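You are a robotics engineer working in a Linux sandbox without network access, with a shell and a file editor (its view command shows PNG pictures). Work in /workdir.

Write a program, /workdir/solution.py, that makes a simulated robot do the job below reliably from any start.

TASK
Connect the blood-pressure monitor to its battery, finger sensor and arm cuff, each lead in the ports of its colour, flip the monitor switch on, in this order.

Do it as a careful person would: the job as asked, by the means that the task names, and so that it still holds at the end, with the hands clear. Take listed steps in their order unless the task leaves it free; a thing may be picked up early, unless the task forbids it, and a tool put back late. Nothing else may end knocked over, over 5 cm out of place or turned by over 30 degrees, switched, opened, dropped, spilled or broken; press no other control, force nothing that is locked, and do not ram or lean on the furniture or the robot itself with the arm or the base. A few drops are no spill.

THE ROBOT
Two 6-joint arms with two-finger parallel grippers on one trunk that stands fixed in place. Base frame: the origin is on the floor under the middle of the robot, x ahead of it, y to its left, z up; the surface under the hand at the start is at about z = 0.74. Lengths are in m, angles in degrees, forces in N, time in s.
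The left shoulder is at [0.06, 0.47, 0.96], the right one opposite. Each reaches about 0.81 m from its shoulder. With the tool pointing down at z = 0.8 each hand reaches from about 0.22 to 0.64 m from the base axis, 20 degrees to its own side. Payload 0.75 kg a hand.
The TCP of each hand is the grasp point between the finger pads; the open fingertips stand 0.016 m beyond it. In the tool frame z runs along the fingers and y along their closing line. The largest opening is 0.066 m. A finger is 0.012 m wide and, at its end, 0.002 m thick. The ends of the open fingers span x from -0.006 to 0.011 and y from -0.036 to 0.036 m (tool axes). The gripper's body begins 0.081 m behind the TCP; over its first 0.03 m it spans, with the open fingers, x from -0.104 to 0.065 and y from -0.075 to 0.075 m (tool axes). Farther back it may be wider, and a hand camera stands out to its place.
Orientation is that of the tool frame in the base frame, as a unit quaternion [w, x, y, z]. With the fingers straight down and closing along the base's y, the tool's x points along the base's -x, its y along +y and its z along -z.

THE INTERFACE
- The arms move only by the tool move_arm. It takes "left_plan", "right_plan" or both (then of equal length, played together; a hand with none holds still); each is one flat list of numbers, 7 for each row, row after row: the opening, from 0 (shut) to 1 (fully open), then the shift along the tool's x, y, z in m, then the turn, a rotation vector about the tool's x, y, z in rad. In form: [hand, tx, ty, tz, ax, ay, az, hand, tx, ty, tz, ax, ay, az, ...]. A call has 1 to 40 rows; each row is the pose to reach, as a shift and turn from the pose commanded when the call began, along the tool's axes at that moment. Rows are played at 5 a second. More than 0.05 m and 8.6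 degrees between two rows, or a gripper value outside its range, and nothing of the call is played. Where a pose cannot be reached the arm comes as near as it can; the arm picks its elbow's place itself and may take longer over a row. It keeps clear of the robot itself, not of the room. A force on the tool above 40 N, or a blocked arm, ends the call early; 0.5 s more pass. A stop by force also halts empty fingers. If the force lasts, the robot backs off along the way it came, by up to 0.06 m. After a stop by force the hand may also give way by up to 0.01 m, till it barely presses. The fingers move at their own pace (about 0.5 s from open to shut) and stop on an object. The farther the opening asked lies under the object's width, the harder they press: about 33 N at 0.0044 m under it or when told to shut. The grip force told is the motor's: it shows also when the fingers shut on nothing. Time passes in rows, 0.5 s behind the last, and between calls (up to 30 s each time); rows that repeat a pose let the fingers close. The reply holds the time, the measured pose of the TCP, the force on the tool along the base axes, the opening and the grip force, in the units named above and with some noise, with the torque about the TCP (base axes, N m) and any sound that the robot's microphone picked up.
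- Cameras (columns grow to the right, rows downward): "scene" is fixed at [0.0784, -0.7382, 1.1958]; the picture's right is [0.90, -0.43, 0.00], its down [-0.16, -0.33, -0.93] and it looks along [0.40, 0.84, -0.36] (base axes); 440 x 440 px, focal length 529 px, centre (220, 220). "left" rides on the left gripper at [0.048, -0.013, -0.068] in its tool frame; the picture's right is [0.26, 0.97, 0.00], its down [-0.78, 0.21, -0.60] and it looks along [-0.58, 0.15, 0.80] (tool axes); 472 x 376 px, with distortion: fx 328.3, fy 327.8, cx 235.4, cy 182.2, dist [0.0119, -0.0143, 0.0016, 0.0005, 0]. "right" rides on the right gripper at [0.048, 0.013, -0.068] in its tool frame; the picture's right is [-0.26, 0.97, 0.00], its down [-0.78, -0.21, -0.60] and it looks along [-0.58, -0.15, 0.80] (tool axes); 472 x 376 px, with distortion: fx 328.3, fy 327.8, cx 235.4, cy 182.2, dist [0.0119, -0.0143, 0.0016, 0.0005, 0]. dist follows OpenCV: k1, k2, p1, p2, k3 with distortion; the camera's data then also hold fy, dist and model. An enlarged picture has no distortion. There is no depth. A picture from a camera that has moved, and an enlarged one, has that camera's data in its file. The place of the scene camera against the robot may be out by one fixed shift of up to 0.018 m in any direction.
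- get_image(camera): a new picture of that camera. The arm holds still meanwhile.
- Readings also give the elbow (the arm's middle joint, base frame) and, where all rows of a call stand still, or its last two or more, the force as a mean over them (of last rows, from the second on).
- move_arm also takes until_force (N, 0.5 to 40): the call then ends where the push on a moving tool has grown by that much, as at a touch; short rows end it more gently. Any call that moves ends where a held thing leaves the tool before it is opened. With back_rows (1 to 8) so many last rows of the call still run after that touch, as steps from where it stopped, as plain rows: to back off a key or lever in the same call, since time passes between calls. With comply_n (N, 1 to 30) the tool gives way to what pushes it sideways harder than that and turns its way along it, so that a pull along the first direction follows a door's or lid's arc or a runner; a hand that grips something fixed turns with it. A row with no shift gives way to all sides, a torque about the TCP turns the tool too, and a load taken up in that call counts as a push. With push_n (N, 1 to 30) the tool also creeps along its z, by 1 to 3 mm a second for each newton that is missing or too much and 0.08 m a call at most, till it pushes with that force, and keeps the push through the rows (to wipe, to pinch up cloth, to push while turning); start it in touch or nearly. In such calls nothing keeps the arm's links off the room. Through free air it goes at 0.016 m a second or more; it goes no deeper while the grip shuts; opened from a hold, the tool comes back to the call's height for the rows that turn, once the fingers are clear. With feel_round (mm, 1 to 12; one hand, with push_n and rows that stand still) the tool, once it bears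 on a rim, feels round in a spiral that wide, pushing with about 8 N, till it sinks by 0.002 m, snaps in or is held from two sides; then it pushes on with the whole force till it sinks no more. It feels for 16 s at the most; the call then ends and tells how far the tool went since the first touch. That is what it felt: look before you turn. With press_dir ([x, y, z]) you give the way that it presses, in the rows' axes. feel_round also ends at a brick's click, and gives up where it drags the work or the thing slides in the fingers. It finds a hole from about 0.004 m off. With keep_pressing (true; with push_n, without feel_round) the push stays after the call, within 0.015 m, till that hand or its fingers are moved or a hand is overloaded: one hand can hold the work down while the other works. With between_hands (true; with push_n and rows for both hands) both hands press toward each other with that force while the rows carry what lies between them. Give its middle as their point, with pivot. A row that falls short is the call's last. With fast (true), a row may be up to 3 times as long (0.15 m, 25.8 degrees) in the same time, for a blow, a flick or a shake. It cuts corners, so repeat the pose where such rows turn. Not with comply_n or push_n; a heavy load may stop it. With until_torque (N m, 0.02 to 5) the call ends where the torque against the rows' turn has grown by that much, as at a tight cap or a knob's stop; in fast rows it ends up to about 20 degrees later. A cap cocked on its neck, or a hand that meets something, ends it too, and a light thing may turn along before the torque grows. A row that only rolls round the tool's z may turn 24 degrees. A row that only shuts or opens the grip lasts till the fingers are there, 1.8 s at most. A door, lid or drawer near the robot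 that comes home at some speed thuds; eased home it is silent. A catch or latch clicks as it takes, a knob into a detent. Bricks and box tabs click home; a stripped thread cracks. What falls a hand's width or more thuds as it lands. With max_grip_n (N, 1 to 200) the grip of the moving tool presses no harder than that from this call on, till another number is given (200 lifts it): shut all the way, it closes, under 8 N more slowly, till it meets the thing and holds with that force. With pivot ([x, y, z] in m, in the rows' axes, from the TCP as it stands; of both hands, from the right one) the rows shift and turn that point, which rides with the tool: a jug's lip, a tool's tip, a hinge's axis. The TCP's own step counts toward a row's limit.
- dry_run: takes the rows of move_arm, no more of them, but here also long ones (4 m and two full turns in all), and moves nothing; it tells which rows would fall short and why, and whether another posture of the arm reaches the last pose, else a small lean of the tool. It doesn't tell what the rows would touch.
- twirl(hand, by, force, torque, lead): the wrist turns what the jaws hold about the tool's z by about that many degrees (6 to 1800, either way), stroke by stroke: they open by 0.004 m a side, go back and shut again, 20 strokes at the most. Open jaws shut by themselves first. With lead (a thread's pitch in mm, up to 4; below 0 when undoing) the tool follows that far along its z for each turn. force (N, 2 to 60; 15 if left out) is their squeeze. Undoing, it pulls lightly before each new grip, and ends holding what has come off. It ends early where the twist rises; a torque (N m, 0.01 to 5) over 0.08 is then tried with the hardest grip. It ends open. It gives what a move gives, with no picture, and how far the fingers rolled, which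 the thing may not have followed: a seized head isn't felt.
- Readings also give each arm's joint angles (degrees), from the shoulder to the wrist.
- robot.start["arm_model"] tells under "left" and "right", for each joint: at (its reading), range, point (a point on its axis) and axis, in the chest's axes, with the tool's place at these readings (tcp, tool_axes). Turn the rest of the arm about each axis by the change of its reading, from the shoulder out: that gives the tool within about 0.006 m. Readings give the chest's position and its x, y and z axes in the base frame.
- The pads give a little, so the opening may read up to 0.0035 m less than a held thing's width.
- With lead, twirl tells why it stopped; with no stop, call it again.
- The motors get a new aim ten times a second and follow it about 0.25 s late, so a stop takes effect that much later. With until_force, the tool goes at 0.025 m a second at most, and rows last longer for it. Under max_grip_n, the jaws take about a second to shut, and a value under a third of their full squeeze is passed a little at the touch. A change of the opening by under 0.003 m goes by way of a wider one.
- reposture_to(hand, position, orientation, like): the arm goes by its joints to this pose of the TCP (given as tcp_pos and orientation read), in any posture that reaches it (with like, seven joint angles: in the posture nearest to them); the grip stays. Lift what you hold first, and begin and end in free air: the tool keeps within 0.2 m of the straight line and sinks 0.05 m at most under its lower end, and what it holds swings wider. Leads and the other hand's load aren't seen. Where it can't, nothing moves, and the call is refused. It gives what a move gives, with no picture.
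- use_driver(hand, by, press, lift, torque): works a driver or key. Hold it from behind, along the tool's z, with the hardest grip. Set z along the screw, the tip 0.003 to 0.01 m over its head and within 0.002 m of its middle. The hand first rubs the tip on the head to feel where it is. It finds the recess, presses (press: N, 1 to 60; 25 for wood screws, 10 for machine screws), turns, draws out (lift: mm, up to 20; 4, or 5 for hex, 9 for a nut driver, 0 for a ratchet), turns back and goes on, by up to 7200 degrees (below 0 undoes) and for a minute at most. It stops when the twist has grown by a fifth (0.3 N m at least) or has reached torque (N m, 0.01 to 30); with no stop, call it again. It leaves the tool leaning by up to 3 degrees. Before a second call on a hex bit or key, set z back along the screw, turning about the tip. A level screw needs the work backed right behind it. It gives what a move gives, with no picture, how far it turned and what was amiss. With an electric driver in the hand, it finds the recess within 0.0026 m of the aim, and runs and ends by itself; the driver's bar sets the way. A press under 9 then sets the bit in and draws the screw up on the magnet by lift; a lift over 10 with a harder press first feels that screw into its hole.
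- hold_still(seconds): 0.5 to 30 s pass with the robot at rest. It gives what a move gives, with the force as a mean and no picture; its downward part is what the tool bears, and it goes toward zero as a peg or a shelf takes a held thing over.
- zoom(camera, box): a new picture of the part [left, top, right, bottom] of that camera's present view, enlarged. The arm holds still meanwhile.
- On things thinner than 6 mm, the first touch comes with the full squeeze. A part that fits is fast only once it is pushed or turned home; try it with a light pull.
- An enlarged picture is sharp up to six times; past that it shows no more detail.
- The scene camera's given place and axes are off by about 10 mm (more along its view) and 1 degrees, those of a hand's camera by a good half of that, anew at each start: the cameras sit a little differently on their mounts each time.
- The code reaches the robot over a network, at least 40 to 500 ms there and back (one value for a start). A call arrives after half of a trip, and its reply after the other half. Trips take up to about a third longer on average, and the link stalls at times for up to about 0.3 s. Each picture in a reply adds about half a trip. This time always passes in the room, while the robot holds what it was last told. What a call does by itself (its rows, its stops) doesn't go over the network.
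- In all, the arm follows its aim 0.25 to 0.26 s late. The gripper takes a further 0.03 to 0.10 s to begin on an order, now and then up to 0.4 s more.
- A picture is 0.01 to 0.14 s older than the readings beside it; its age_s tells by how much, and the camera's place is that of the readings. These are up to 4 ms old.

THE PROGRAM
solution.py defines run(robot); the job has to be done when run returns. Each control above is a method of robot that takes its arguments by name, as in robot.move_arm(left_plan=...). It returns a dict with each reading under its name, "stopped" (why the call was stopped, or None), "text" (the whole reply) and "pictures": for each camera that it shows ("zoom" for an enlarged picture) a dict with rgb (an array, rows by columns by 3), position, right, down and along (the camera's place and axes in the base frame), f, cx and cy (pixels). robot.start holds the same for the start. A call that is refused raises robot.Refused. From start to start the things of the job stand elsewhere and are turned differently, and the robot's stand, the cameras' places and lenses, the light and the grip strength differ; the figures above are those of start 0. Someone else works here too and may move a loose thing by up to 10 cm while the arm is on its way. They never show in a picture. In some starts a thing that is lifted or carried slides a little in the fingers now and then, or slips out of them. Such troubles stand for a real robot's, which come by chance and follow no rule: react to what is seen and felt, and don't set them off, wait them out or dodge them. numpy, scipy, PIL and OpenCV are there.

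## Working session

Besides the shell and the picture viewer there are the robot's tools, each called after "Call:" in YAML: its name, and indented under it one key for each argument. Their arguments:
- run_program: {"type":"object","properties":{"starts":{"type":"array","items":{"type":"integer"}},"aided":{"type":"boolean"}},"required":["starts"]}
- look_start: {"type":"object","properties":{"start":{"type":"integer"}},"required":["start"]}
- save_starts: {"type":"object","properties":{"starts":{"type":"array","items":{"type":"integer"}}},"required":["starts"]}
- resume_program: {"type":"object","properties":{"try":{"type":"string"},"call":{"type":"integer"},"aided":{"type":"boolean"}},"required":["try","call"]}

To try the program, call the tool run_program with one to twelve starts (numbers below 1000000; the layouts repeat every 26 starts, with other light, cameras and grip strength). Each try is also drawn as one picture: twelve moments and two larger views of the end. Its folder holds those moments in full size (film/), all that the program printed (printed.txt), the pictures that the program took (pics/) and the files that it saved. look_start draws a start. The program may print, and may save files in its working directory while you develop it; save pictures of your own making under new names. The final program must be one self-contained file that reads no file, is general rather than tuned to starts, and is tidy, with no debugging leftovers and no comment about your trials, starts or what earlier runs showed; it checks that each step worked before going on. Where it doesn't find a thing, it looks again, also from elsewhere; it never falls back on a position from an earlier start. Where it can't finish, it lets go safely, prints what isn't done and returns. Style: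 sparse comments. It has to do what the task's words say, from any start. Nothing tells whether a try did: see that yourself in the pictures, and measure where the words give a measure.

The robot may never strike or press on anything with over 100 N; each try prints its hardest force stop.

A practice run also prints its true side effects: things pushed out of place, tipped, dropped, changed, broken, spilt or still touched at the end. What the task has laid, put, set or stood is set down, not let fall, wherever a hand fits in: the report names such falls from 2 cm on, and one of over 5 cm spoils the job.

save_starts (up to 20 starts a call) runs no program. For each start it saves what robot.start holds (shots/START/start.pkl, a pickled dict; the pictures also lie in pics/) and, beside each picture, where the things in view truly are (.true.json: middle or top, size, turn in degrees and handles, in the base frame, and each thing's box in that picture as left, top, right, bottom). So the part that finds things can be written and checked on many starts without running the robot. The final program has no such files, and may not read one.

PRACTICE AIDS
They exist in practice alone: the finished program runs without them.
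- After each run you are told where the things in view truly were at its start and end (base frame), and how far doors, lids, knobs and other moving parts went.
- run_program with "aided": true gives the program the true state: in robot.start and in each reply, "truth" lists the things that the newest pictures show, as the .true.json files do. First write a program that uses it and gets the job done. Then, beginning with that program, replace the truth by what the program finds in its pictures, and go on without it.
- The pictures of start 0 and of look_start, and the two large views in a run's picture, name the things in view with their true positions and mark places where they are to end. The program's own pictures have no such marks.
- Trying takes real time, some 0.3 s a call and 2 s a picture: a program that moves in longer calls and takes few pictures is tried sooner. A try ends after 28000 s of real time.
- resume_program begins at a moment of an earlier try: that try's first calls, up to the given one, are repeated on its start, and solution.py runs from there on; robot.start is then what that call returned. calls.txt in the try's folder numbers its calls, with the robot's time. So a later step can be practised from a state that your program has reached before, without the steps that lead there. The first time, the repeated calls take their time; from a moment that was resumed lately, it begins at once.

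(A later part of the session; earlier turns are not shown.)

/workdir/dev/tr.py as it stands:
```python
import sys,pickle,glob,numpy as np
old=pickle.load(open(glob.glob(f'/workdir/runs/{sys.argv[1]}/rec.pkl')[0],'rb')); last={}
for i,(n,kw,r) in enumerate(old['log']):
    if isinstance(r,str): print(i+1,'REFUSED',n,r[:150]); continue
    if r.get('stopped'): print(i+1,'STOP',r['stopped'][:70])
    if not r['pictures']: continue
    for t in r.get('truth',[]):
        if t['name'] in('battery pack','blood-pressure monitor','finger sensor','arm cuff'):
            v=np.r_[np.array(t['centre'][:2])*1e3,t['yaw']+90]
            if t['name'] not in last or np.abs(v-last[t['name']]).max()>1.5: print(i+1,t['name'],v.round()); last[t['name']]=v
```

```bash
cd /workdir; cat dev/lib_motion.py dev/lib_hand.py
```

```text
import copy
import itertools
from contextlib import suppress

import numpy as np
import cv2
from scipy.linalg import block_diag
from scipy.ndimage import gaussian_filter, gaussian_filter1d, map_coordinates
from scipy.optimize import least_squares, nnls

TABLE = 0.74
UP = np.array([0.0, 0.0, 1.0])
MAX_GAP = 0.066


def unit(v):
    v = np.asarray(v, float)
    return v / np.linalg.norm(v, axis=-1, keepdims=True)


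def rot(v):
    return cv2.Rodrigues(np.asarray(v, float))[0]


def rotvec(R):
    return cv2.Rodrigues(np.asarray(R, float))[0].ravel()


def orthonormal(M):
    u, _, v = np.linalg.svd(np.asarray(M, float))
    return u @ v


def heading(yaw):
    return np.array([np.cos(yaw), np.sin(yaw), 0.0])


def yaw_of(v):
    return float(np.arctan2(v[1], v[0]))


def wrap(a):
    return (a + np.pi) % (2 * np.pi) - np.pi


def attitude(yaw, tilt):
    """Tool axes with the fingers leaning from straight down toward the heading."""
    return rot(UP * yaw) @ rot([0, -tilt, 0]) @ np.diag([-1.0, 1.0, -1.0])


class Failed(Exception):
    pass


class OutOfReach(Failed):
    pass


class Kinematics:
    USED = [0, 1, 3, 4, 5, 6]

    def __init__(self, start, side):
        m = start["arm_model"][side]
        C, o = np.array(start["chest axes"], float).T, np.array(start["chest position"])
        self.at = np.radians(m["at"])[self.USED]
        self.limits = np.radians(m["range"])[self.USED]
        self.points = np.array(m["point"])[self.USED] @ C.T + o
        self.axes = unit(np.array(m["axis"])[self.USED] @ C.T)
        self.p0, self.R0 = C @ m["tcp"] + o, orthonormal(C @ np.array(m["tool_axes"]).T)

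    def forward(self, q):
        R, t, axes, points = np.eye(3), np.zeros(3), [], []
        for a, p, d in zip(self.axes, self.points, q - self.at):
            axes.append(R @ a)
            points.append(R @ p + t)
            r = rot(a * d)
            t, R = t + R @ (p - r @ p), R @ r
        p, axes = R @ self.p0 + t, np.array(axes)
        return p, R @ self.R0, np.vstack([np.cross(axes, p - np.array(points)).T, axes.T])

    def inverse(self, p, R, q):
        q = np.array(q, float)
        for _ in range(30):
            a, B, J = self.forward(q)
            e = np.r_[p - a, 0.2 * rotvec(R @ B.T)]
            if np.linalg.norm(e) < 1e-5:
                break
            J[3:] *= 0.2
            d = np.linalg.solve(J.T @ J + 1e-5 * np.eye(6), J.T @ e)
            q = np.clip(q + d * min(1, 0.3 / np.abs(d).max()), *self.limits.T)
        return q, np.linalg.norm(e)


class Arm:
    """One arm, driven so that each joint's friction dead band is taken up in advance."""
    BAND = np.radians([0.2, 1.05, 0.5, 0.35, 0.3, 0.45])
    SAG = np.radians([0.0, -1.5, -0.15, 0.0, 0.0, 0.0])
    STIFFNESS = np.array([165.0, 265.0, 300.0, 70.0, 150.0, 20.0])

    def __init__(self, robot, side):
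        self.robot, self.side = robot, side
        self.kin = Kinematics(robot.start, side)
        self.opening = 1.0
        self.heard, self.popped = "", False
        self.read(robot.start)
        self.lead_up, self.lead_down = self.SAG + self.BAND, self.SAG - self.BAND
        self.qc = self.q + self.lead(0)

    def read(self, reply):
        s = self.side
        w, *v = unit(reply[s + "_orientation"])
        self.p = np.array(reply[s + "_tcp_pos"], float)
        self.R = rot(2 * np.arctan2(np.linalg.norm(v), w) * unit(v))
        self.q = self.kin.inverse(self.p, self.R, np.radians(reply[s + "_joint angles"])[Kinematics.USED])[0]
        self.force = np.array(reply[s + "_wrist_force"], float)
        self.gap = reply[s + "_finger_gap"]
        sounds = " ".join(line for line in reply["text"].split("\n") if line.startswith("heard"))
        self.heard += sounds
        self.popped |= "pop" in sounds

    def lead(self, way):
        return (self.lead_up + self.lead_down) / 2 + (self.lead_up - self.lead_down) / 2 * way

    def play(self, commands, **options):
        p0, R0, _ = self.kin.forward(self.qc)
        rows, last = [], self.qc
        for qc in commands:
            (a, A, _), (b, B, _) = self.kin.forward(last), self.kin.forward(qc)
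            n = int(max(np.linalg.norm(b - a) / 0.045, np.linalg.norm(rotvec(A.T @ B)) / 0.14)) + 1
            for k in range(1, n + 1):
                p, R, _ = self.kin.forward(last + (qc - last) * k / n)
                rows.append([self.opening, *(R0.T @ (p - p0)), *rotvec(R0.T @ R)])
            last = qc
        reply = self.robot.move_arm(**{self.side + "_plan": np.ravel(rows).tolist()}, **options)
        self.read(reply)
        self.qc = last
        if "commanded pose is now the measured one" in reply["text"]:
            self.qc = self.q + self.lead(0)
        return reply

    def line(self, p, R, step, q=None):
        q = self.q if q is None else q
        p0, R0, _ = self.kin.forward(q)
        turn = rotvec(R0.T @ R)
        n = int(max(np.linalg.norm(p - p0) / step, np.linalg.norm(turn) / min(4 * step, 0.11))) + 1
        path = []
        for k in range(1, n + 1):
            q, miss = self.kin.inverse(p0 + (p - p0) * k / n, R0 @ rot(turn * k / n), q)
            if miss > 1e-3 or abs(q[4]) < 0.06:
                return None
            path.append(q)
        return path

    def detour(self, p, R, step):
        """A stretched arm cannot swing its wrist through straight, so it draws back to do that."""
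        inward = unit((self.kin.points[0] - p) * [1, 1, 0])
        for back in (0.05, 0.08, 0.11):
            shift, path = back * inward + 0.025 * UP, [self.q]
            for pose in ((self.p + shift, self.R), (p + shift, R), (p, R)):
                part = path and self.line(*pose, step, path[-1])
                path = part and path + part
            if path:
                return path[1:]
        return None

    def follow(self, path, learn=False, **options):
        for i in range(0, len(path), 24):
            before, part = self.q, path[i:i + 24]
            steps = np.diff([before] + part, axis=0)
            ways = np.clip(steps / np.radians(0.03), -1, 1)
            reply = self.play([q + self.lead(w) for q, w in zip(part, ways)], **options)
            if reply["stopped"]:
                return reply
        if learn and not self.bearing():
            lag = self.qc - self.q
            self.lead_up += 0.7 * (ways[-1] >= 1) * (lag - self.lead_up)
            self.lead_down += 0.7 * (ways[-1] <= -1) * (lag - self.lead_down)
        return reply

    def bearing(self):
        return self.force[2] > 13

    def move(self, p, R=None, step=0.03, touching=False):
        p, R = np.asarray(p, float), self.R if R is None else R
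        path = self.line(p, R, step)
        if path is None and step >= 0.008:
            path = self.detour(p, R, step)
            note('DETOUR', path is not None)  #D
        if path is None:
            raise OutOfReach("pose out of reach")
        if self.follow(path, learn=step <= 0.01 and not touching)["stopped"] and not touching:
            raise Failed("stopped on the way")

    def settle(self, p, tol=0.001, tries=2):
        """Fine positioning with the three big joints alone."""
        for _ in range(tries):
            if self.bearing():
                p = np.r_[p[:2], max(p[2], self.p[2] + 0.0005)]
            if np.linalg.norm(p - self.p) < tol:
                break
            J = self.kin.forward(self.q)[2][:3, :3]
            dq = np.linalg.solve(J, p - self.p)
            dq[np.abs(dq) * np.linalg.norm(J, axis=0) < tol / 2] = 0
            self.follow([self.q + np.r_[dq, 0, 0, 0]], learn=True)

    def onward(self, q, point, shift, axis, way):
        """Turns of the three big joints, none against its way, that best shift a point of the tool."""
        weight = 4 * np.eye(3) - 3 * np.outer(axis, axis)
        _, R, J = self.kin.forward(q)
        J = J[:3, :3] + np.cross(J[3:, :3].T, R @ point).T
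        return np.r_[way[:3] * nnls(weight @ J * way[:3], weight @ shift)[0], 0, 0, 0]

    def engage(self, point, goal, axis, way):
        """Bring a point of the tool toward a goal, leaving each big joint taken up in its way."""
        shift = goal - self.p - self.R @ point
        q = self.q + self.onward(self.q + self.onward(self.q, point, shift, axis, way) / 2, point, shift, axis, way)
        qc = np.r_[(q + self.lead(way))[:3], self.qc[3:]]
        self.play([self.qc + (qc - self.qc) * k for k in (0.4, 0.8, 1)])
        error = 0.8 * np.r_[(q - self.q)[:3], 0, 0, 0]
        self.lead_up += error * (way > 0)
        self.lead_down += error * (way < 0)

    def creep(self, point, shift, axis, way):
        """A small further step with joints that are already taken up."""
        return self.play([self.qc + self.onward(self.q, point, shift, axis, way)])

    def lean(self, p, R, way, force):
        """Step to a pose and bear on with a force, which the soft joints would otherwise deflect."""
        q = self.kin.inverse(p, R, self.q)[0]
        qc = q + self.lead(way) + self.kin.forward(q)[2][:3].T @ force / self.STIFFNESS
        return self.play([(self.qc + qc) / 2, qc])

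    def relax(self):
        return self.play([(self.qc + self.q + self.lead(0)) / 2, self.q + self.lead(0)])

    def reposture(self, q):
        p, R, _ = self.kin.forward(q)
        turn = rotvec(R)
        half = np.linalg.norm(turn) / 2
        self.read(self.robot.reposture_to(hand=self.side, position=p.tolist(), like=np.degrees(np.insert(q, 2, 0)).tolist(),
                                          orientation=[np.cos(half), *(np.sin(half) * unit(turn))]))
        self.qc = self.kin.inverse(p, R, self.q)[0]

    def grip(self, gap, **options):
        self.opening = float(np.clip(gap / MAX_GAP, 0, 1))
        return self.play([self.qc] * 3, **options)


class View:
    def __init__(self, d):
        self.rgb = np.asarray(d["rgb"])
        self.p = np.array(d["position"], float)
        self.R = orthonormal(np.array([d["right"], d["down"], d["along"]]).T)
        self.K = np.array([[d["f"], 0, d["cx"]], [0, d.get("fy", d["f"]), d["cy"]], [0, 0, 1.0]])
        self.dist = np.array(d.get("dist", np.zeros(5)), float)
        self.f = d["f"]
        self.white = self.hand = self.load = None

    def moved(self, R, shift):
        view = copy.copy(self)
        view.p, view.R = R @ self.p + shift, R @ self.R
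        return view

    def finger_mask(self):
        mask = np.zeros(self.rgb.shape[:2], np.uint8)
        p, R, gap = self.hand
        for side in (-1, 1):
            c = finger_corners(gap, side)
            far = [c[1] + 4.5 * (c[0] - c[1]), c[3] + 4.2 * (c[4] - c[3]), c[2] + [0.0143, side * 0.0065, -0.068],
                   [-0.02, side * (gap / 2 + 0.035), -0.06]]
            C = (p + np.vstack([c, far]) @ R.T - self.p) @ self.R
            uv = C[:, :2] / C[:, 2:] * self.f + self.K[:2, 2]
            cv2.fillConvexPoly(mask, cv2.convexHull(np.round(uv).astype(np.int32)), 1)
        if self.load is not None:
            cv2.fillConvexPoly(mask, cv2.convexHull(np.round(self.pixels(self.load)).astype(np.int32)), 1)
        return cv2.dilate(mask, np.ones((7, 7), np.uint8)).astype(np.float32)

    def pixels(self, P):
        C = (np.asarray(P, float).reshape(-1, 3) - self.p) @ self.R
        return cv2.projectPoints(C, np.zeros(3), np.zeros(3), self.K, self.dist)[0].reshape(-1, 2)

    def rays(self, uv):
        n = cv2.undistortPoints(np.asarray(uv, float).reshape(-1, 1, 2), self.K, self.dist).reshape(-1, 2)
        return np.c_[n, np.ones(len(n))] @ self.R.T

    def on_level(self, uv, z):
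        d = self.rays(uv)
        return self.p + d * ((z - self.p[2]) / np.minimum(d[:, 2], -1e-3))[:, None]


class Hand(Arm):
    """An arm with its camera; views come in the base frame as the joint readings give it."""

    def __init__(self, robot, side):
        super().__init__(robot, side)
        self.sign = 1 if side == "left" else -1
        self.nominal = self.mount = View(robot.start["pictures"][side]).moved(self.R.T, -self.R.T @ self.p)
        self.white = np.full(3, 128.0)
        self.high = self.kin.inverse([0.29, 0.24 * self.sign, 0.97], attitude(0, 0), self.q)[0]
        self.low = self.kin.inverse([0.28, 0.27 * self.sign, 0.85], attitude(-0.7 * self.sign, 0.95),
                                    np.r_[self.high[0], 0.7, 1.6, 0, -0.6, 0])[0]

    def rise(self, y=None):
        """Take up the lookout, fingers down."""
        if self.q[4] < 0:
            if self.p[2] < TABLE + 0.05:
                self.move(self.p + 0.04 * UP, step=0.012, touching=True)
            if self.p[0] > 0.42:
                self.move([0.41, *self.p[1:]], touching=True)
            self.move(*self.kin.forward(self.low)[:2])
            self.reposture(self.high)
        p, R, _ = self.kin.forward(self.high)
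        p[1] = p[1] if y is None else y
        if np.linalg.norm(p - self.p) > 0.02 or self.opening < 1:
            self.opening = 1.0
            self.move(p, R)

    def stoop(self):
        """Take up the posture for work near the table, with the wrist bent upward."""
        if self.q[4] > 0:
            self.rise()
            self.reposture(self.low)

    def ease(self, p, R):
        """How far the elbow stays bent at a low pose, in radians; 0 where it is out of reach."""
        path = self.line(p, R, 0.03, self.low)
        return path[-1][2] if path and path[-1][1] < 1.15 else 0.0

    def placed(self, picture, shift=0.0):
        view = View(picture)
        R = view.R @ self.nominal.R.T
        p = view.p - R @ self.nominal.p + shift
        view.p, view.R = p + R @ self.mount.p, R @ self.mount.R
        view.hand, view.white = (p, R, self.gap + 0.0015 * (self.opening < 0.01)), self.white
        return view

    def look(self, shift=0.0):
        return self.placed(self.robot.get_image(camera=self.side)["pictures"][self.side], shift)

    def look_at(self, point, width):
        whole = self.mount.moved(self.R, self.p)
        h, w = whole.rgb.shape[:2]
        size = np.array([1, h / w]) * np.clip(width * whole.f / np.linalg.norm(point - whole.p), w / 5.5, w)
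        corner = np.clip(whole.pixels(point)[0] - size / 2, 0, [w, h] - size)
        box = np.round(np.r_[corner, corner + size]).astype(int).tolist()
        return self.placed(self.robot.zoom(camera=self.side, box=box)["pictures"]["zoom"])

    def calibrate(self):
        view = self.look()
        self.white = np.median(view.rgb[:120, 140:330].reshape(-1, 3), axis=0) + 1
        view.p, view.R = self.nominal.p, self.nominal.R
        self.mount, share = fit_mount(view, self.gap)
        return share > 0.75
```

```bash
cd /workdir; cat dev/hook.sh dev/mk.sh dev/rec.py dev/hh.py; ls runs | tail -20
```

```text
# usage: hook.sh RUN N hookfile   (old run's own code + fresh rec.py + hook)
cd /workdir; sed '/^# ---- dev only ----/,$d' runs/$1/solution.py > solution.py; cat dev/rec.py dev/$3 >> solution.py; echo "REPLAY=('$1',$2)" >> solution.py; python3 -m py_compile solution.py
cd /workdir; cat dev/lib_motion.py dev/lib_vision.py dev/lib_hand.py "$@" > solution.py; python3 -m py_compile solution.py

# ---- dev only ----
import pickle, glob, traceback
REPLAY = HOOK = None
def last(cls):
    import gc
    return [o for o in gc.get_objects() if isinstance(o, cls)]
def _pack(r):
    r = dict(r); r['pictures'] = {k: dict(v, rgb=cv2.imencode('.png', np.asarray(v['rgb']))[1]) for k, v in r.get('pictures', {}).items()}
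    return r
def _unpack(r):
    r = dict(r); r['pictures'] = {k: dict(v, rgb=cv2.imdecode(v['rgb'], 1)) for k, v in r.get('pictures', {}).items()}
    return r
class Rec:
    def __init__(s, robot, old=None, n=0):
        s.robot, s.old, s.n, s.log, s.Refused = robot, old, n, [], getattr(robot, 'Refused', RuntimeError)
        s.start = _unpack(old['start']) if old else robot.start
        s.truth = s.start.get('truth')
    def __getattr__(s, name):
        def call(**kw):
            i = len(s.log)
            if i < s.n:
                nm, _, r = s.old['log'][i]
                if nm != name: raise SystemExit(f'replay differs at {i+1}: {nm} / {name}')
                if isinstance(r, str): s.log.append((name, kw, r)); raise s.Refused(r)
                r = _unpack(r)
            else:
                global HOOK
                if HOOK:
                    import sys
                    h, HOOK = HOOK, None
                    f, names = sys._getframe(), {}
                    while f: names = {**f.f_locals, **names}; names.update({type(v).__name__: v for v in f.f_locals.values()}); f = f.f_back
                    h(names); s.robot = None; raise RuntimeError('hook done')
                if s.robot is None: raise SystemExit('end of record')
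                try: r = getattr(s.robot, name)(**kw)
                except s.Refused as e: s.log.append((name, kw, str(e))); raise
            s.log.append((name, kw, _pack(r)))
            if r.get('pictures') and r.get('truth'): s.truth = r['truth']
            return r
        return call
_run = run
def run(robot):
    global REC
    np.set_printoptions(precision=1, suppress=True, linewidth=200)
    old, n = None, 0
    if REPLAY:
        old, n = pickle.load(open(glob.glob(f'/workdir/runs/{REPLAY[0]}/rec.pkl')[0], 'rb')), REPLAY[1]
    REC = Rec(robot, old, n)
    try: _run(REC)
    except SystemExit: pass
    except Exception: print(traceback.format_exc()[-900:] if 'hook done' not in traceback.format_exc() else '')
    finally:
        if robot is not None: pickle.dump(dict(start=_pack(REC.start), log=REC.log), open('rec.pkl', 'wb'))
NOTES = []
def note(*a): NOTES.append(f'{len(REC.log):3d} ' + ' '.join(str(x) for x in a))
_run2 = run
def run(robot):
    try: _run2(robot)
    finally:
        if robot is not None:
            open('notes.txt', 'w').write('\n'.join(NOTES) + '\n')
            if not REPLAY: print('\n'.join(l for l in NOTES if any(k in l for k in ('FAILED', 'taken', 'FEEL', 'MISS', 'CROSSED', 'SLID', 'DETOUR'))))
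def state(plug, port, tag=''):
    try: view = plug.look(); d = ring_behind(view, plug.colour, plug.point(), plug.hand.R @ held_axis(plug.tilt), plug.pin + 0.004)[0]
    except Failed as e: plug.hand.look_at(plug.point(), 0.06); d = -1e-3
    T = [t for t in REC.truth if t['name'] == plug.colour + ' plug']; t = min(T, key=lambda t: np.linalg.norm(np.array(t['centre']) - plug.hand.p))
    c = min([t for t in REC.truth if t['name'] in ('arm cuff', 'finger sensor', 'battery pack')], key=lambda c: abs(c['centre'][1] - t['centre'][1]))
    I = lambda a: (np.array(a) * 1e3).round().astype(int).tolist()
    print(tag, 'seen %.1f read %.1f' % (d * 1e3, plug.offset(port)[0] * 1e3), plug.offset(port)[1][1:] * 1e3, 'tilt %.1f' % np.degrees(plug.tilt), plug.hand.force.round(), I(t['centre']), int(t['yaw'] + 90), t['tilt'] - 90, I(t['foot_top_z']), 'dev', I(c['centre']), int(c['yaw'] + 90), plug.hand.heard)
def HOOK(n):
    plug, port, way = n['Plug'], n['Port'], n['way']; hand = plug.hand
    hand.qc = hand.q + hand.lead(way)
    state(plug, port)
    R, base = hand.R, hand.p
    depth, step, force = plug.offset(port)[0], 0.001, 4
    for k in range(18):
        if 'snap' in hand.heard or force > 16.5 or depth > 0.035: break
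        hand.lean(base + ((hand.p - base) @ port.axis + step) * port.course(), R, way, force * port.course() - DOWN * UP * (depth > 0.012))
        gain, depth = plug.offset(port)[0] - depth, plug.offset(port)[0]
        if depth > 0.012: state(plug, port, round(force))
        force += np.clip(3 - 1700 * gain, 0, 2.5); step = np.clip(gain + 0.0005, 0.001, 0.003)
DOWN = 3.0
031_start15
031_start16
031_start18
031_start19
032_start13
032_start19
032_start21
032_start22
033_start24
033_start25
033_start27
033_start29
033_start31
033_start33
034_start24
034_start29
034_start34
034_start35
034_start37
034_start40
```

Call:
resume_program:
  try: "034_start40"
  call: 539
  aided: true

```text
start 40: the program ran to its end; ended at 793 s after 29 calls; force stops 0; side effects: vm orange lead b is still touched; vm cuff is still touched; picture: runs/035_start40/film.png
truly, at the start (base frame, m): orange lead middle [0.314, -0.052, 0.743]; orange plug middle [0.413, 0.05, 0.747], turned -56.0 degrees; orange plug middle [0.446, 0.001, 0.747], turned -56.0 degrees; black lead middle [0.344, 0.137, 0.743]; black plug middle [0.449, 0.217, 0.747], turned -65.0 degrees; black plug middle [0.474, 0.163, 0.747], turned -65.0 degrees; blue lead middle [0.291, -0.291, 0.743]; blue plug middle [0.413, -0.235, 0.746], turned -78.0 degrees; blue plug middle [0.426, -0.293, 0.746], turned -78.0 degrees; monitor switch middle [0.564, -0.003, 0.915], turned to -10.0 degrees (shut -10.0, open 10.0); arm cuff middle [0.567, -0.27, 0.854], turned -97.0 degrees; finger sensor middle [0.59, -0.101, 0.798], turned -92.0 degrees; blood-pressure monitor middle [0.589, 0.083, 0.843], turned -87.0 degrees
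truly, at the end (base frame, m): orange lead middle [0.398, -0.087, 0.762]; orange plug middle [0.521, 0.079, 0.785], turned -87.0 degrees; orange plug middle [0.507, -0.265, 0.786], turned -98.0 degrees; black lead middle [0.378, 0.197, 0.76]; black plug middle [0.504, 0.278, 0.785], turned -79.0 degrees; black plug middle [0.506, 0.153, 0.785], turned -87.0 degrees; blue lead middle [0.385, -0.053, 0.761]; blue plug middle [0.517, 0.004, 0.785], turned -87.0 degrees; blue plug middle [0.513, -0.099, 0.785], turned -92.0 degrees; monitor switch middle [0.564, -0.003, 0.915], turned to -10.0 degrees (shut -10.0, open 10.0); arm cuff middle [0.58, -0.274, 0.855], turned -96.0 degrees; finger sensor middle [0.59, -0.101, 0.798], turned -92.0 degrees; float dome middle [0.425, 0.46, 0.757], turned 90.0 degrees; battery pack middle [0.582, 0.292, 0.808], turned -80.0 degrees; blood-pressure monitor middle [0.59, 0.083, 0.843], turned -87.0 degrees; control knob middle [0.335, 0.515, 0.749], turned 90.0 degrees
truly, parts that move: monitor switch turns from -10 (shut) to 10 (open) degrees: -10 at the start, -10 to -10 on the way, -10 at the end
 seen 4.0 read 4.6 [-0.5 -0.6] tilt 36.0 [-12.  -6.   4.] [475, -259, 785] -8 0 [777, 793] dev [567, -270, 854] -7 
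4 seen 14.0 read 14.1 [-0.6 -0.9] tilt 36.0 [-14.  -6.   2.] [482, -260, 785] -7 0 [777, 793] dev [567, -270, 854] -7 
4 seen 16.5 read 17.2 [-0.8 -1.1] tilt 36.1 [-14.  -5.   5.] [485, -260, 785] -7 0 [777, 793] dev [567, -270, 854] -7 
4 seen 18.0 read 19.0 [-0.9 -1.4] tilt 36.1 [-18.  -7.   7.] [487, -260, 785] -8 0 [777, 793] dev [567, -270, 854] -7 
4 seen 18.0 read 19.5 [-1.1 -1.4] tilt 36.0 [-18.  -6.   8.] [487, -260, 785] -8 0 [777, 793] dev [567, -270, 854] -7 
6 seen 20.0 read 20.9 [-0.6 -1.3] tilt 36.0 [-17.  -3.   9.] [488, -260, 785] -8 0 [777, 793] dev [567, -270, 854] -7 
7 seen 19.5 read 21.2 [-0.6 -1.3] tilt 35.8 [-22.  -5.   9.] [489, -261, 785] -7 0 [777, 793] dev [567, -270, 854] -7 
9 seen 21.0 read 22.4 [-1.  -1.2] tilt 35.7 [-18.  -4.   8.] [490, -261, 785] -7 0 [777, 793] dev [567, -270, 854] -7 
10 seen 21.5 read 23.7 [-1.1 -1.3] tilt 35.8 [-22.  -5.   5.] [491, -261, 785] -7 0 [777, 793] dev [567, -270, 854] -7 
11 seen 24.0 read 24.9 [-1.  -1.3] tilt 35.8 [-21.  -4.   6.] [493, -261, 785] -7 0 [777, 793] dev [567, -270, 855] -7 
12 seen 23.5 read 26.6 [-2.4 -1.4] tilt 36.0 [-21.  -6.   5.] [495, -263, 785] -7 0 [777, 793] dev [569, -271, 855] -6 
12 seen 25.5 read 30.0 [-2.4 -1.3] tilt 36.3 [-21.  -6.   6.] [498, -263, 785] -8 0 [777, 793] dev [572, -272, 855] -6 
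12 seen 25.5 read 34.2 [-2.7 -1.3] tilt 36.7 [-22.  -6.   6.] [502, -264, 786] -8 -1 [778, 793] dev [576, -273, 855] -6 
12 seen 25.5 read 38.9 [-4.  -1.5] tilt 36.9 [-22.  -6.   5.] [507, -265, 786] -8 -1 [778, 794] dev [580, -274, 855] -6
```

```bash
cd /workdir; grep -n "" runs/034_start40/notes.txt | awk -F: '{print $2 ":" $3}' | awk '$1>=520 && $1<=680' | cut -c1-170 | head -120
```

```text
520 held [  5.4  -0.1 -10.4] 35.8 45 0.0 13.4:
520 track [ 0.1 -1.7 -0.3] 0.31 [ 0.3 -5.2 -2. ]:
520   feed -9.5 [-0.   1.2 -0.3] 0.4 [-9.8 -6.4  6.1]:
521   feed -6.9 [ 0.   0.9 -1.1] 0.0 [-8.9 -7.   6.5]:
522   feed -5.9 [ 0.1  0.1 -1. ] 0.4 [-9.6 -6.5  4.5]:
523   feed -5.5 [ 0.1 -0.7 -1.4] 1.1 [-8.7 -6.4  3.4]:
525 held [  5.3  -0.1 -10.4] 35.7 44 0.0 13.4:
525 track [ 0.1 -0.9 -0.4] 0.29 [ 0.4 -7.4 -2.1]:
525   feed -4.2 [-0.   0.5  0. ] 0.7 [-8.  -5.4  5.7]:
526   feed -2.4 [-0.1  1.   1.2] 0.0 [-9.1 -7.2  5.3]:
528 held [  5.4  -0.1 -10.4] 35.7 40 0.0 13.4:
528 track [ 0.  -0.4  0.1] 0.31 [ 0.5 -9.  -2.2]:
528   feed -1.3 [-0.1  1.8  1. ] 0.0 [-10.   -7.7   6.1]:
529   feed -0.6 [-0.1  1.7  1.3] 0.1 [-5.4 -3.9  5.3]:
530   feed -0.5 [ 0.1 -0.8 -0.8] 0.8 [-8.7 -7.2  5.5]:
531   feed -0.3 [ 0.1 -0.8 -0.9] 1.3 [-8.3 -7.6  5.1]:
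532   feed -0.1 [ 0.1 -0.5 -0.8] 1.7 [-8.8 -8.2  4.2]:
533   feed 0.8 [ 0.1 -0.6 -0.8] 1.3 [-9.4 -6.9  4.4]:
534   feed 1.3 [ 0.1 -0.6 -0.6] 1.5 [-9.6 -7.1  5.2]:
535   feed 3.1 [-0.   0.1  0.4] 0.2 [-6.3 -2.1  5. ]:
536   feed 3.1 [-0.   0.1  0.3] 1.0 [-6.1 -2.2  4.7]:
537   feed 3.4 [-0.   0.   0.1] 1.4 [-9.7 -5.3  4.2]:
538   feed 3.9 [ 0.  -0.1 -0.2] 1.4 [-11.8  -7.9   4.9]:
539   feed 4.6 [ 0.  -0.5 -0.4] 1.3 [-11.9  -6.4   3.9]:
540   push 2 5.0 [ 0.1 -0.7 -0.5] [-11.3  -6.8   4.2] :
541   push 4 6.1 [ 0.1 -0.7 -0.5] [-10.9  -3.1   4.6] :
542   push 5 6.8 [ 0.1 -1.  -0.6] [-12.6  -5.2   4.4] :
543   push 7 9.1 [ 0.1 -0.9 -0.6] [-13.4  -4.5   2.3] :
544   push 7 11.6 [ 0.1 -0.9 -0.8] [-15.1  -5.6   2.8] :
545   push 7 14.1 [ 0.1 -0.9 -0.8] [-15.5  -5.7   3.8] :
546   push 7 17.1 [ 0.1 -1.1 -0.8] [-13.5  -5.1   3.9] :
547   push 7 19.1 [ 0.1 -0.9 -1. ] [-19.1  -5.9   5.8] :
548   push 7 19.9 [ 0.1 -1.1 -1.2] [-22.8  -6.3   9. ] :
549   push 8 20.2 [ 0.1 -1.2 -1.3] [-20.2  -8.6   6.1] :
550   push 11 20.6 [ 0.1 -1.3 -1.6] [-21.4  -6.3   5.4] :
551   push 13 21.0 [ 0.1 -1.1 -1.5] [-20.1  -3.3   5. ] :
552   push 15 23.5 [ 0.1 -1.6 -1. ] [-20.2  -2.2   1.9] :
553   push 15 29.4 [ 0.1 -3.8  0.3] [-18.2  -4.1   0.8] :
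554   push 15 36.2 [ 0.2 -5.3  0.9] [-20.2  -6.2   2.8] :
556 held [  5.2  -0.1 -10.4] 37.6 46 0.0 13.4:
556   SLID 25.5 0.87 9.5:
557 held [  5.3  -0.1 -10.4] 37.7 45 0.0 13.4:
557   straighten -0.2:
558   push 5 26.4 [ 0.3 -5.5 -1.8] [-14.7  -4.    5.9] :
559   push 8 27.2 [ 0.3 -4.7 -2.5] [-13.7  -0.4   6.6] :
560   push 9 27.4 [ 0.3 -4.7 -2.5] [-19.6  -8.3   6. ] :
561   push 12 28.0 [ 0.3 -4.7 -2.2] [-20.   -3.3   7.3] :
562   push 14 29.4 [ 0.4 -6.3 -2.3] [-19.2  -3.9   4.9] :
563   push 14 30.7 [ 0.4 -6.3 -2.3] [-23.5  -5.    6.2] :
564   push 15 32.7 [ 0.4 -6.4 -2.7] [-24.6  -4.8   8.2] :
565   push 15 34.2 [ 0.4 -6.8 -2.4] [-23.4  -4.7   5.2] :
566   push 15 37.4 [ 0.5 -7.8 -2.2] [-23.2  -5.7   9.1] :
568 held [  5.2  -0.1 -10.5] 36.4 47 0.0 13.3:
568   SLID 24.5 0.87 12.4:
568 MISS orange:
571 held [  5.8  -0.1 -10.7] 37.9 44 0.0 13.3:
571 track [-0.2  5.4 -0.7] 0.0 [ 0.6 -9.2 -2.1]:
573 held [  5.9  -0.2 -10.7] 35.4 48 0.0 13.9:
573 track [-0.2  4.  -0.4] 0.0 [ 0.6 -9.2 -2.1]:
573 aim -37.4 [-0.1  0.5  1.4]:
575 held [  5.8  -0.1 -10.7] 34.9 46 0.0 13.8:
575 track [-0.   1.7 -1. ] 0.0 [ 0.6 -9.2 -2.1]:
575 aim -22.8 [-0.2  4.6  0. ]:
575   feed -22.8 [-0.2  4.6  0. ] 0.0 [-24.3  -9.4  12.3]:
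576   feed -18.3 [ 0.   0.6 -0.6] 0.0 [-21.3  -8.   10.1]:
577   feed -17.1 [-0.   1.3 -0.8] 1.0 [-20.2  -7.   10.3]:
578   feed -16.4 [ 0.  1. -1.] 1.9 [-22.3  -6.2   8. ]:
579   feed -14.1 [ 0.   0.9 -0.9] 2.3 [-23.1  -6.6  10.6]:
579 MISS orange:
585 FAILED orange plug would not go home:
585 == orange:
589 loose orange -0.08:
591 loose orange -0.03:
593 loose orange -0.13 ([438, -266, 747], -49):
593 cover 0.0:
598 port [ 476.5 -233.5  793.2] [57.2  2.   3.3] 1.0:
601 port [ 478.8 -229.3  796.5] [57.2  2.1  3.6] 1.0:
603 track [-6.6 10.7 -3. ] 1.0 [ 0.6 -9.2 -2.1]:
605 track [ 0.5 -2.1 -0.3] 1.0 [ 0.6 -9.2 -2.1]:
607 track [ 0.7 -1.8 -0.4] 1.0 [ 0.6 -9.2 -2.1]:
609 track [ 0.2 -1.9 -0.3] 1.0 [ 0.4 -8.  -1.6]:
612 plugs ([430, -249, 759], -52):
613 plug [ 1.5  8.  65.1] [-42.9   2.5  37.9] 66 [ -7.4 -13.1   4.4]:
616 plug [10.5 -5.6 33.1] [-43.   -0.6  37.9] 66 [ -7.5 -10.5   5.7]:
619 plug [7.5 0.7 9.8] [-40.3   0.4  40.7] 64 [ -8.2 -10.8   6.3]:
622 plug [ 6.2  0.8 12.1] [-40.5  -0.   40.6] 64 [ 7.8 12.6 -9.7]:
624 plug [ 4.6  0.7 10.4] [-40.5  -0.1  40.6] 65 [ -9.1 -12.7   7.7]:
624 lying [ 4.6  0.  10.4] 45.1 0:
627 held [  3.9  -0.2 -10.1] 44.2 50 0.0 13.4:
629 held [  3.8  -0.1 -10. ] 43.8 47 0.0 13.4:
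629 track [-0.3  6.   1.6] 0.28 [ 0.4 -8.  -1.5]:
631 held [  4.   -0.1 -10. ] 43.9 47 0.0 13.4:
631 track [ 0.1 -2.3 -0.6] 0.26 [ 0.4 -7.8 -1.8]:
631 aim -33.8 [-0.1  0.3  1.5]:
633 held [  3.9  -0.1 -10. ] 43.8 47 0.0 13.4:
633 track [ 0.1 -1.8 -0.4] 0.27 [ 0.4 -7.7 -1.8]:
633 aim -19.6 [ 0.   0.3 -0.9]:
633   feed -19.6 [ 0.   0.3 -0.9] 0.0 [-6.9 -6.5  7.1]:
634   feed -17.5 [ 0.1  0.7 -1.4] 0.9 [-8.1 -7.4  7. ]:
635   feed -14.2 [ 0.  -0.6 -0.3] 0.5 [-7.2 -7.5  5. ]:
636   feed -11.3 [ 0.  -0.5 -0.2] 0.4 [-8.3 -6.2  5.6]:
638 held [  3.8  -0.1 -10. ] 43.8 46 0.0 13.4:
638 track [ 0.1 -1.5 -0.3] 0.24 [ 0.4 -7.8 -1.8]:
638   feed -9.5 [-0.   0.   0.2] 0.7 [-8.1 -6.8  5.8]:
639   feed -8.3 [-0.   0.7 -0.3] 1.3 [-7.3 -8.9  6.7]:
640   feed -6.6 [-0.1  1.1  0.2] 1.0 [-7.7 -8.1  5.6]:
641   feed -5.1 [-0.   0.2 -0. ] 0.7 [-8.3 -7.   6.9]:
643 held [  4.2  -0.2 -10.1] 43.8 45 0.0 13.4:
643 track [ 0.  -0.9 -0.2] 0.26 [ 0.4 -8.  -1.7]:
643   feed -3.6 [-0.   0.4  0.2] 0.3 [-7.  -8.2  5.6]:
644   feed -2.7 [ 0.  -0.4  0.1] 0.1 [-7.4 -6.5  6.5]:
645   feed -1.6 [ 0. -0.  0.] 0.0 [-8.6 -8.3  6.3]:
647 held [  4.1  -0.2 -10. ] 43.8 44 0.0 13.4:
647 track [ 0.  -0.4 -0.1] 0.26 [ 0.4 -8.1 -1.7]:
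647   feed -0.7 [ 0.   0.1 -0.4] 0.0 [-8.2 -7.2  6. ]:
648   feed 0.4 [ 0.  -0.4 -0.1] 0.0 [-8.  -5.1  6. ]:
649   feed 0.9 [-0.   0.1  0.2] 0.3 [-6.7 -5.8  6.3]:
650   feed 1.2 [-0.   0.   0.5] 0.7 [-7.6 -4.7  7.2]:
651   feed 2.0 [-0.  -0.1  0.4] 0.6 [-8.6 -6.8  5.8]:
652   feed 2.6 [ 0.  -0.8  0.4] 0.8 [-9.1 -8.1  6.8]:
```

```bash
cd /workdir; awk '$1>=653 && $1<=690' runs/034_start40/notes.txt | cut -c1-150 | head -50; cd dev; cat ins.py; python3 tr.py 034_start40 | tail -30
```

```text
653   feed 3.3 [ 0.  -0.  -0.7] 0.7 [-8.6 -9.1  5.8]
654   feed 4.3 [ 0.   0.  -0.5] 0.5 [-8.6 -7.2  7.3]
655   push 2 5.2 [ 0.  -0.1 -0.7] [-9.  -6.6  8.6] 
656   push 3 7.0 [ 0.  -0.1 -0.6] [-9.2 -6.4  4.5] 
657   push 5 8.9 [ 0.  -0.4 -0.3] [-10.   -5.9   4.9] 
658   push 5 11.8 [ 0.1 -0.1 -0.7] [-12.5  -5.8   6.1] 
659   push 5 15.6 [ 0.  -0.2 -0.5] [-12.2  -7.    5.3] 
660   push 5 18.2 [ 0.1 -0.2 -0.7] [-14.8  -5.7   7.5] 
661   push 5 19.9 [ 0.1 -0.6 -0.9] [-21.3  -9.8  10.3] 
662   push 5 20.1 [ 0.1 -0.6 -0.8] [-20.6  -9.4  10.8] 
663   push 8 20.4 [ 0.1 -0.2 -1.3] [-16.1  -3.9   8.3] 
664   push 10 20.6 [ 0.1 -0.1 -1.4] [-19.4  -6.1   7.1] 
665   push 13 22.4 [ 0.1 -0.5 -1.2] [-20.7  -6.8   6.1] 
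666   push 13 24.5 [ 0.1 -0.7 -1.2] [-20.8  -4.2   6.1] 
667   push 13 27.0 [ 0.1 -0.7 -1.2] [-20.   -4.5   5.1] 
668   push 13 30.0 [ 0.1 -0.6 -1.5] [-20.4  -4.5   6.3] heard: snap
679 rocker (array([556.9,  11.5, 914.1]), array([  5.7, -15.4,  54.9]), np.float64(-0.004804218037968712))
682 rocker (array([558. ,  10.7, 915. ]), array([  5.9, -15.4,  54.9]), np.float64(-0.005320325792395325))
686   press [ 0.4  1.1 -0.2] [ 0.6 -1.3 11.6] heard: click
690 rocker (array([558.6,  10.9, 916.7]), array([ 4.7,  4.1, 57. ]), np.float64(-0.009513042289693097))
690 taken ALL
"""per insertion attempt: true pose of plug against the port at the last look, and outcome"""
import sys,pickle,numpy as np,re,glob
HL={'black':.024,'blue':.026,'orange':.034}
DEV={'black':'battery pack','blue':'finger sensor','orange':'arm cuff'}
OFF={'black':.075,'blue':-.075,'orange':0}
for run in [r.split('/')[-1] for a in sys.argv[1:] for r in sorted(glob.glob(f'/workdir/runs/{a}'))]:
    log=pickle.load(open(f'/workdir/runs/{run}/rec.pkl','rb'))['log']
    N=open(f'/workdir/runs/{run}/notes.txt').read().split('\n'); col=None; dev={}; last=None
    T={}
    for i,(n,kw,r) in enumerate(log):
        if not isinstance(r,str) and r['pictures']:
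            for t in r['truth']:
                if 'plug' not in t['name']: dev[t['name']]=t
            T[i+1]=(kw['camera'] if 'camera' in kw else None,r,dict(dev))
    for k,l in enumerate(N):
        w=l.split()
        if len(w)<2: continue
        if w[1]=='==': col=w[2]
        if w[1]=='track': last=int(w[0]); lastk=k
        if w[1]=='lying': tl=[float(w[-1])]
        if w[1]=='held': tl.append(float(re.search(r'\] ([\d.-]+)',l)[1]))
        if (w[1]=='MISS' or 'snap' in l) and last:
            side,r,dev=T[last]; pic=list(r['pictures'].values())[0]; p=np.array(pic['position'])+.08*np.array(pic['along'])
            pl=min((t for t in r['truth'] if t['name']==col+' plug'),key=lambda t:np.linalg.norm(t['centre']-p))
            best=None
            for name,o in((DEV[col],0),('blood-pressure monitor',OFF[col])):
                d=dev[name]; y=np.radians(d['yaw']+90); a=np.array([np.cos(y),np.sin(y),0]); s=np.array([-a[1],a[0],0])
                c=np.array(d['centre'])-.065*a+o*s; c[2]=.785
                y2,t2=np.radians(pl['yaw']+90),np.radians(pl['tilt']-90)
                tip=np.array(pl['centre'])+HL[col]*np.array([np.cos(y2),np.sin(y2),np.sin(t2)])
                e=tip-c
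                if best is None or np.linalg.norm(e)<best[0]: best=(np.linalg.norm(e),name[:6],e@a*1e3,e@s*1e3,e[2]*1e3,pl['yaw']-d['yaw'],pl['tilt']-90,(pl['centre'][2]-.785)*1e3)
            f=N[lastk+1].split('feed')[-1][:24]
            fmax=max([int(x.split()[2]) for x in N[lastk:k+1] if ' push ' in x] or [0])
            print(run[4:].ljust(8),'%3d'%last,side[0],col.ljust(6),'%s depth %5.1f side %4.1f up %4.1f dyaw %3d tilt %3d cz %2d'%best[1:],'| read',f.ljust(24),'MISS' if w[1]=='MISS' else 'ok  ','F',fmax,tl[0],tl[-1]); last=None
3 arm cuff [ 567. -270.   -7.]
3 battery pack [582. 292.  10.]
3 blood-pressure monitor [589.  83.   3.]
3 finger sensor [ 590. -101.   -2.]
556 arm cuff [ 579. -275.   -7.]
568 arm cuff [ 589. -279.   -7.]
571 arm cuff [ 522. -273.   -6.]
573 arm cuff [ 529. -269.  -10.]
575 arm cuff [ 543. -266.  -10.]
589 arm cuff [ 543. -267.   -7.]
```

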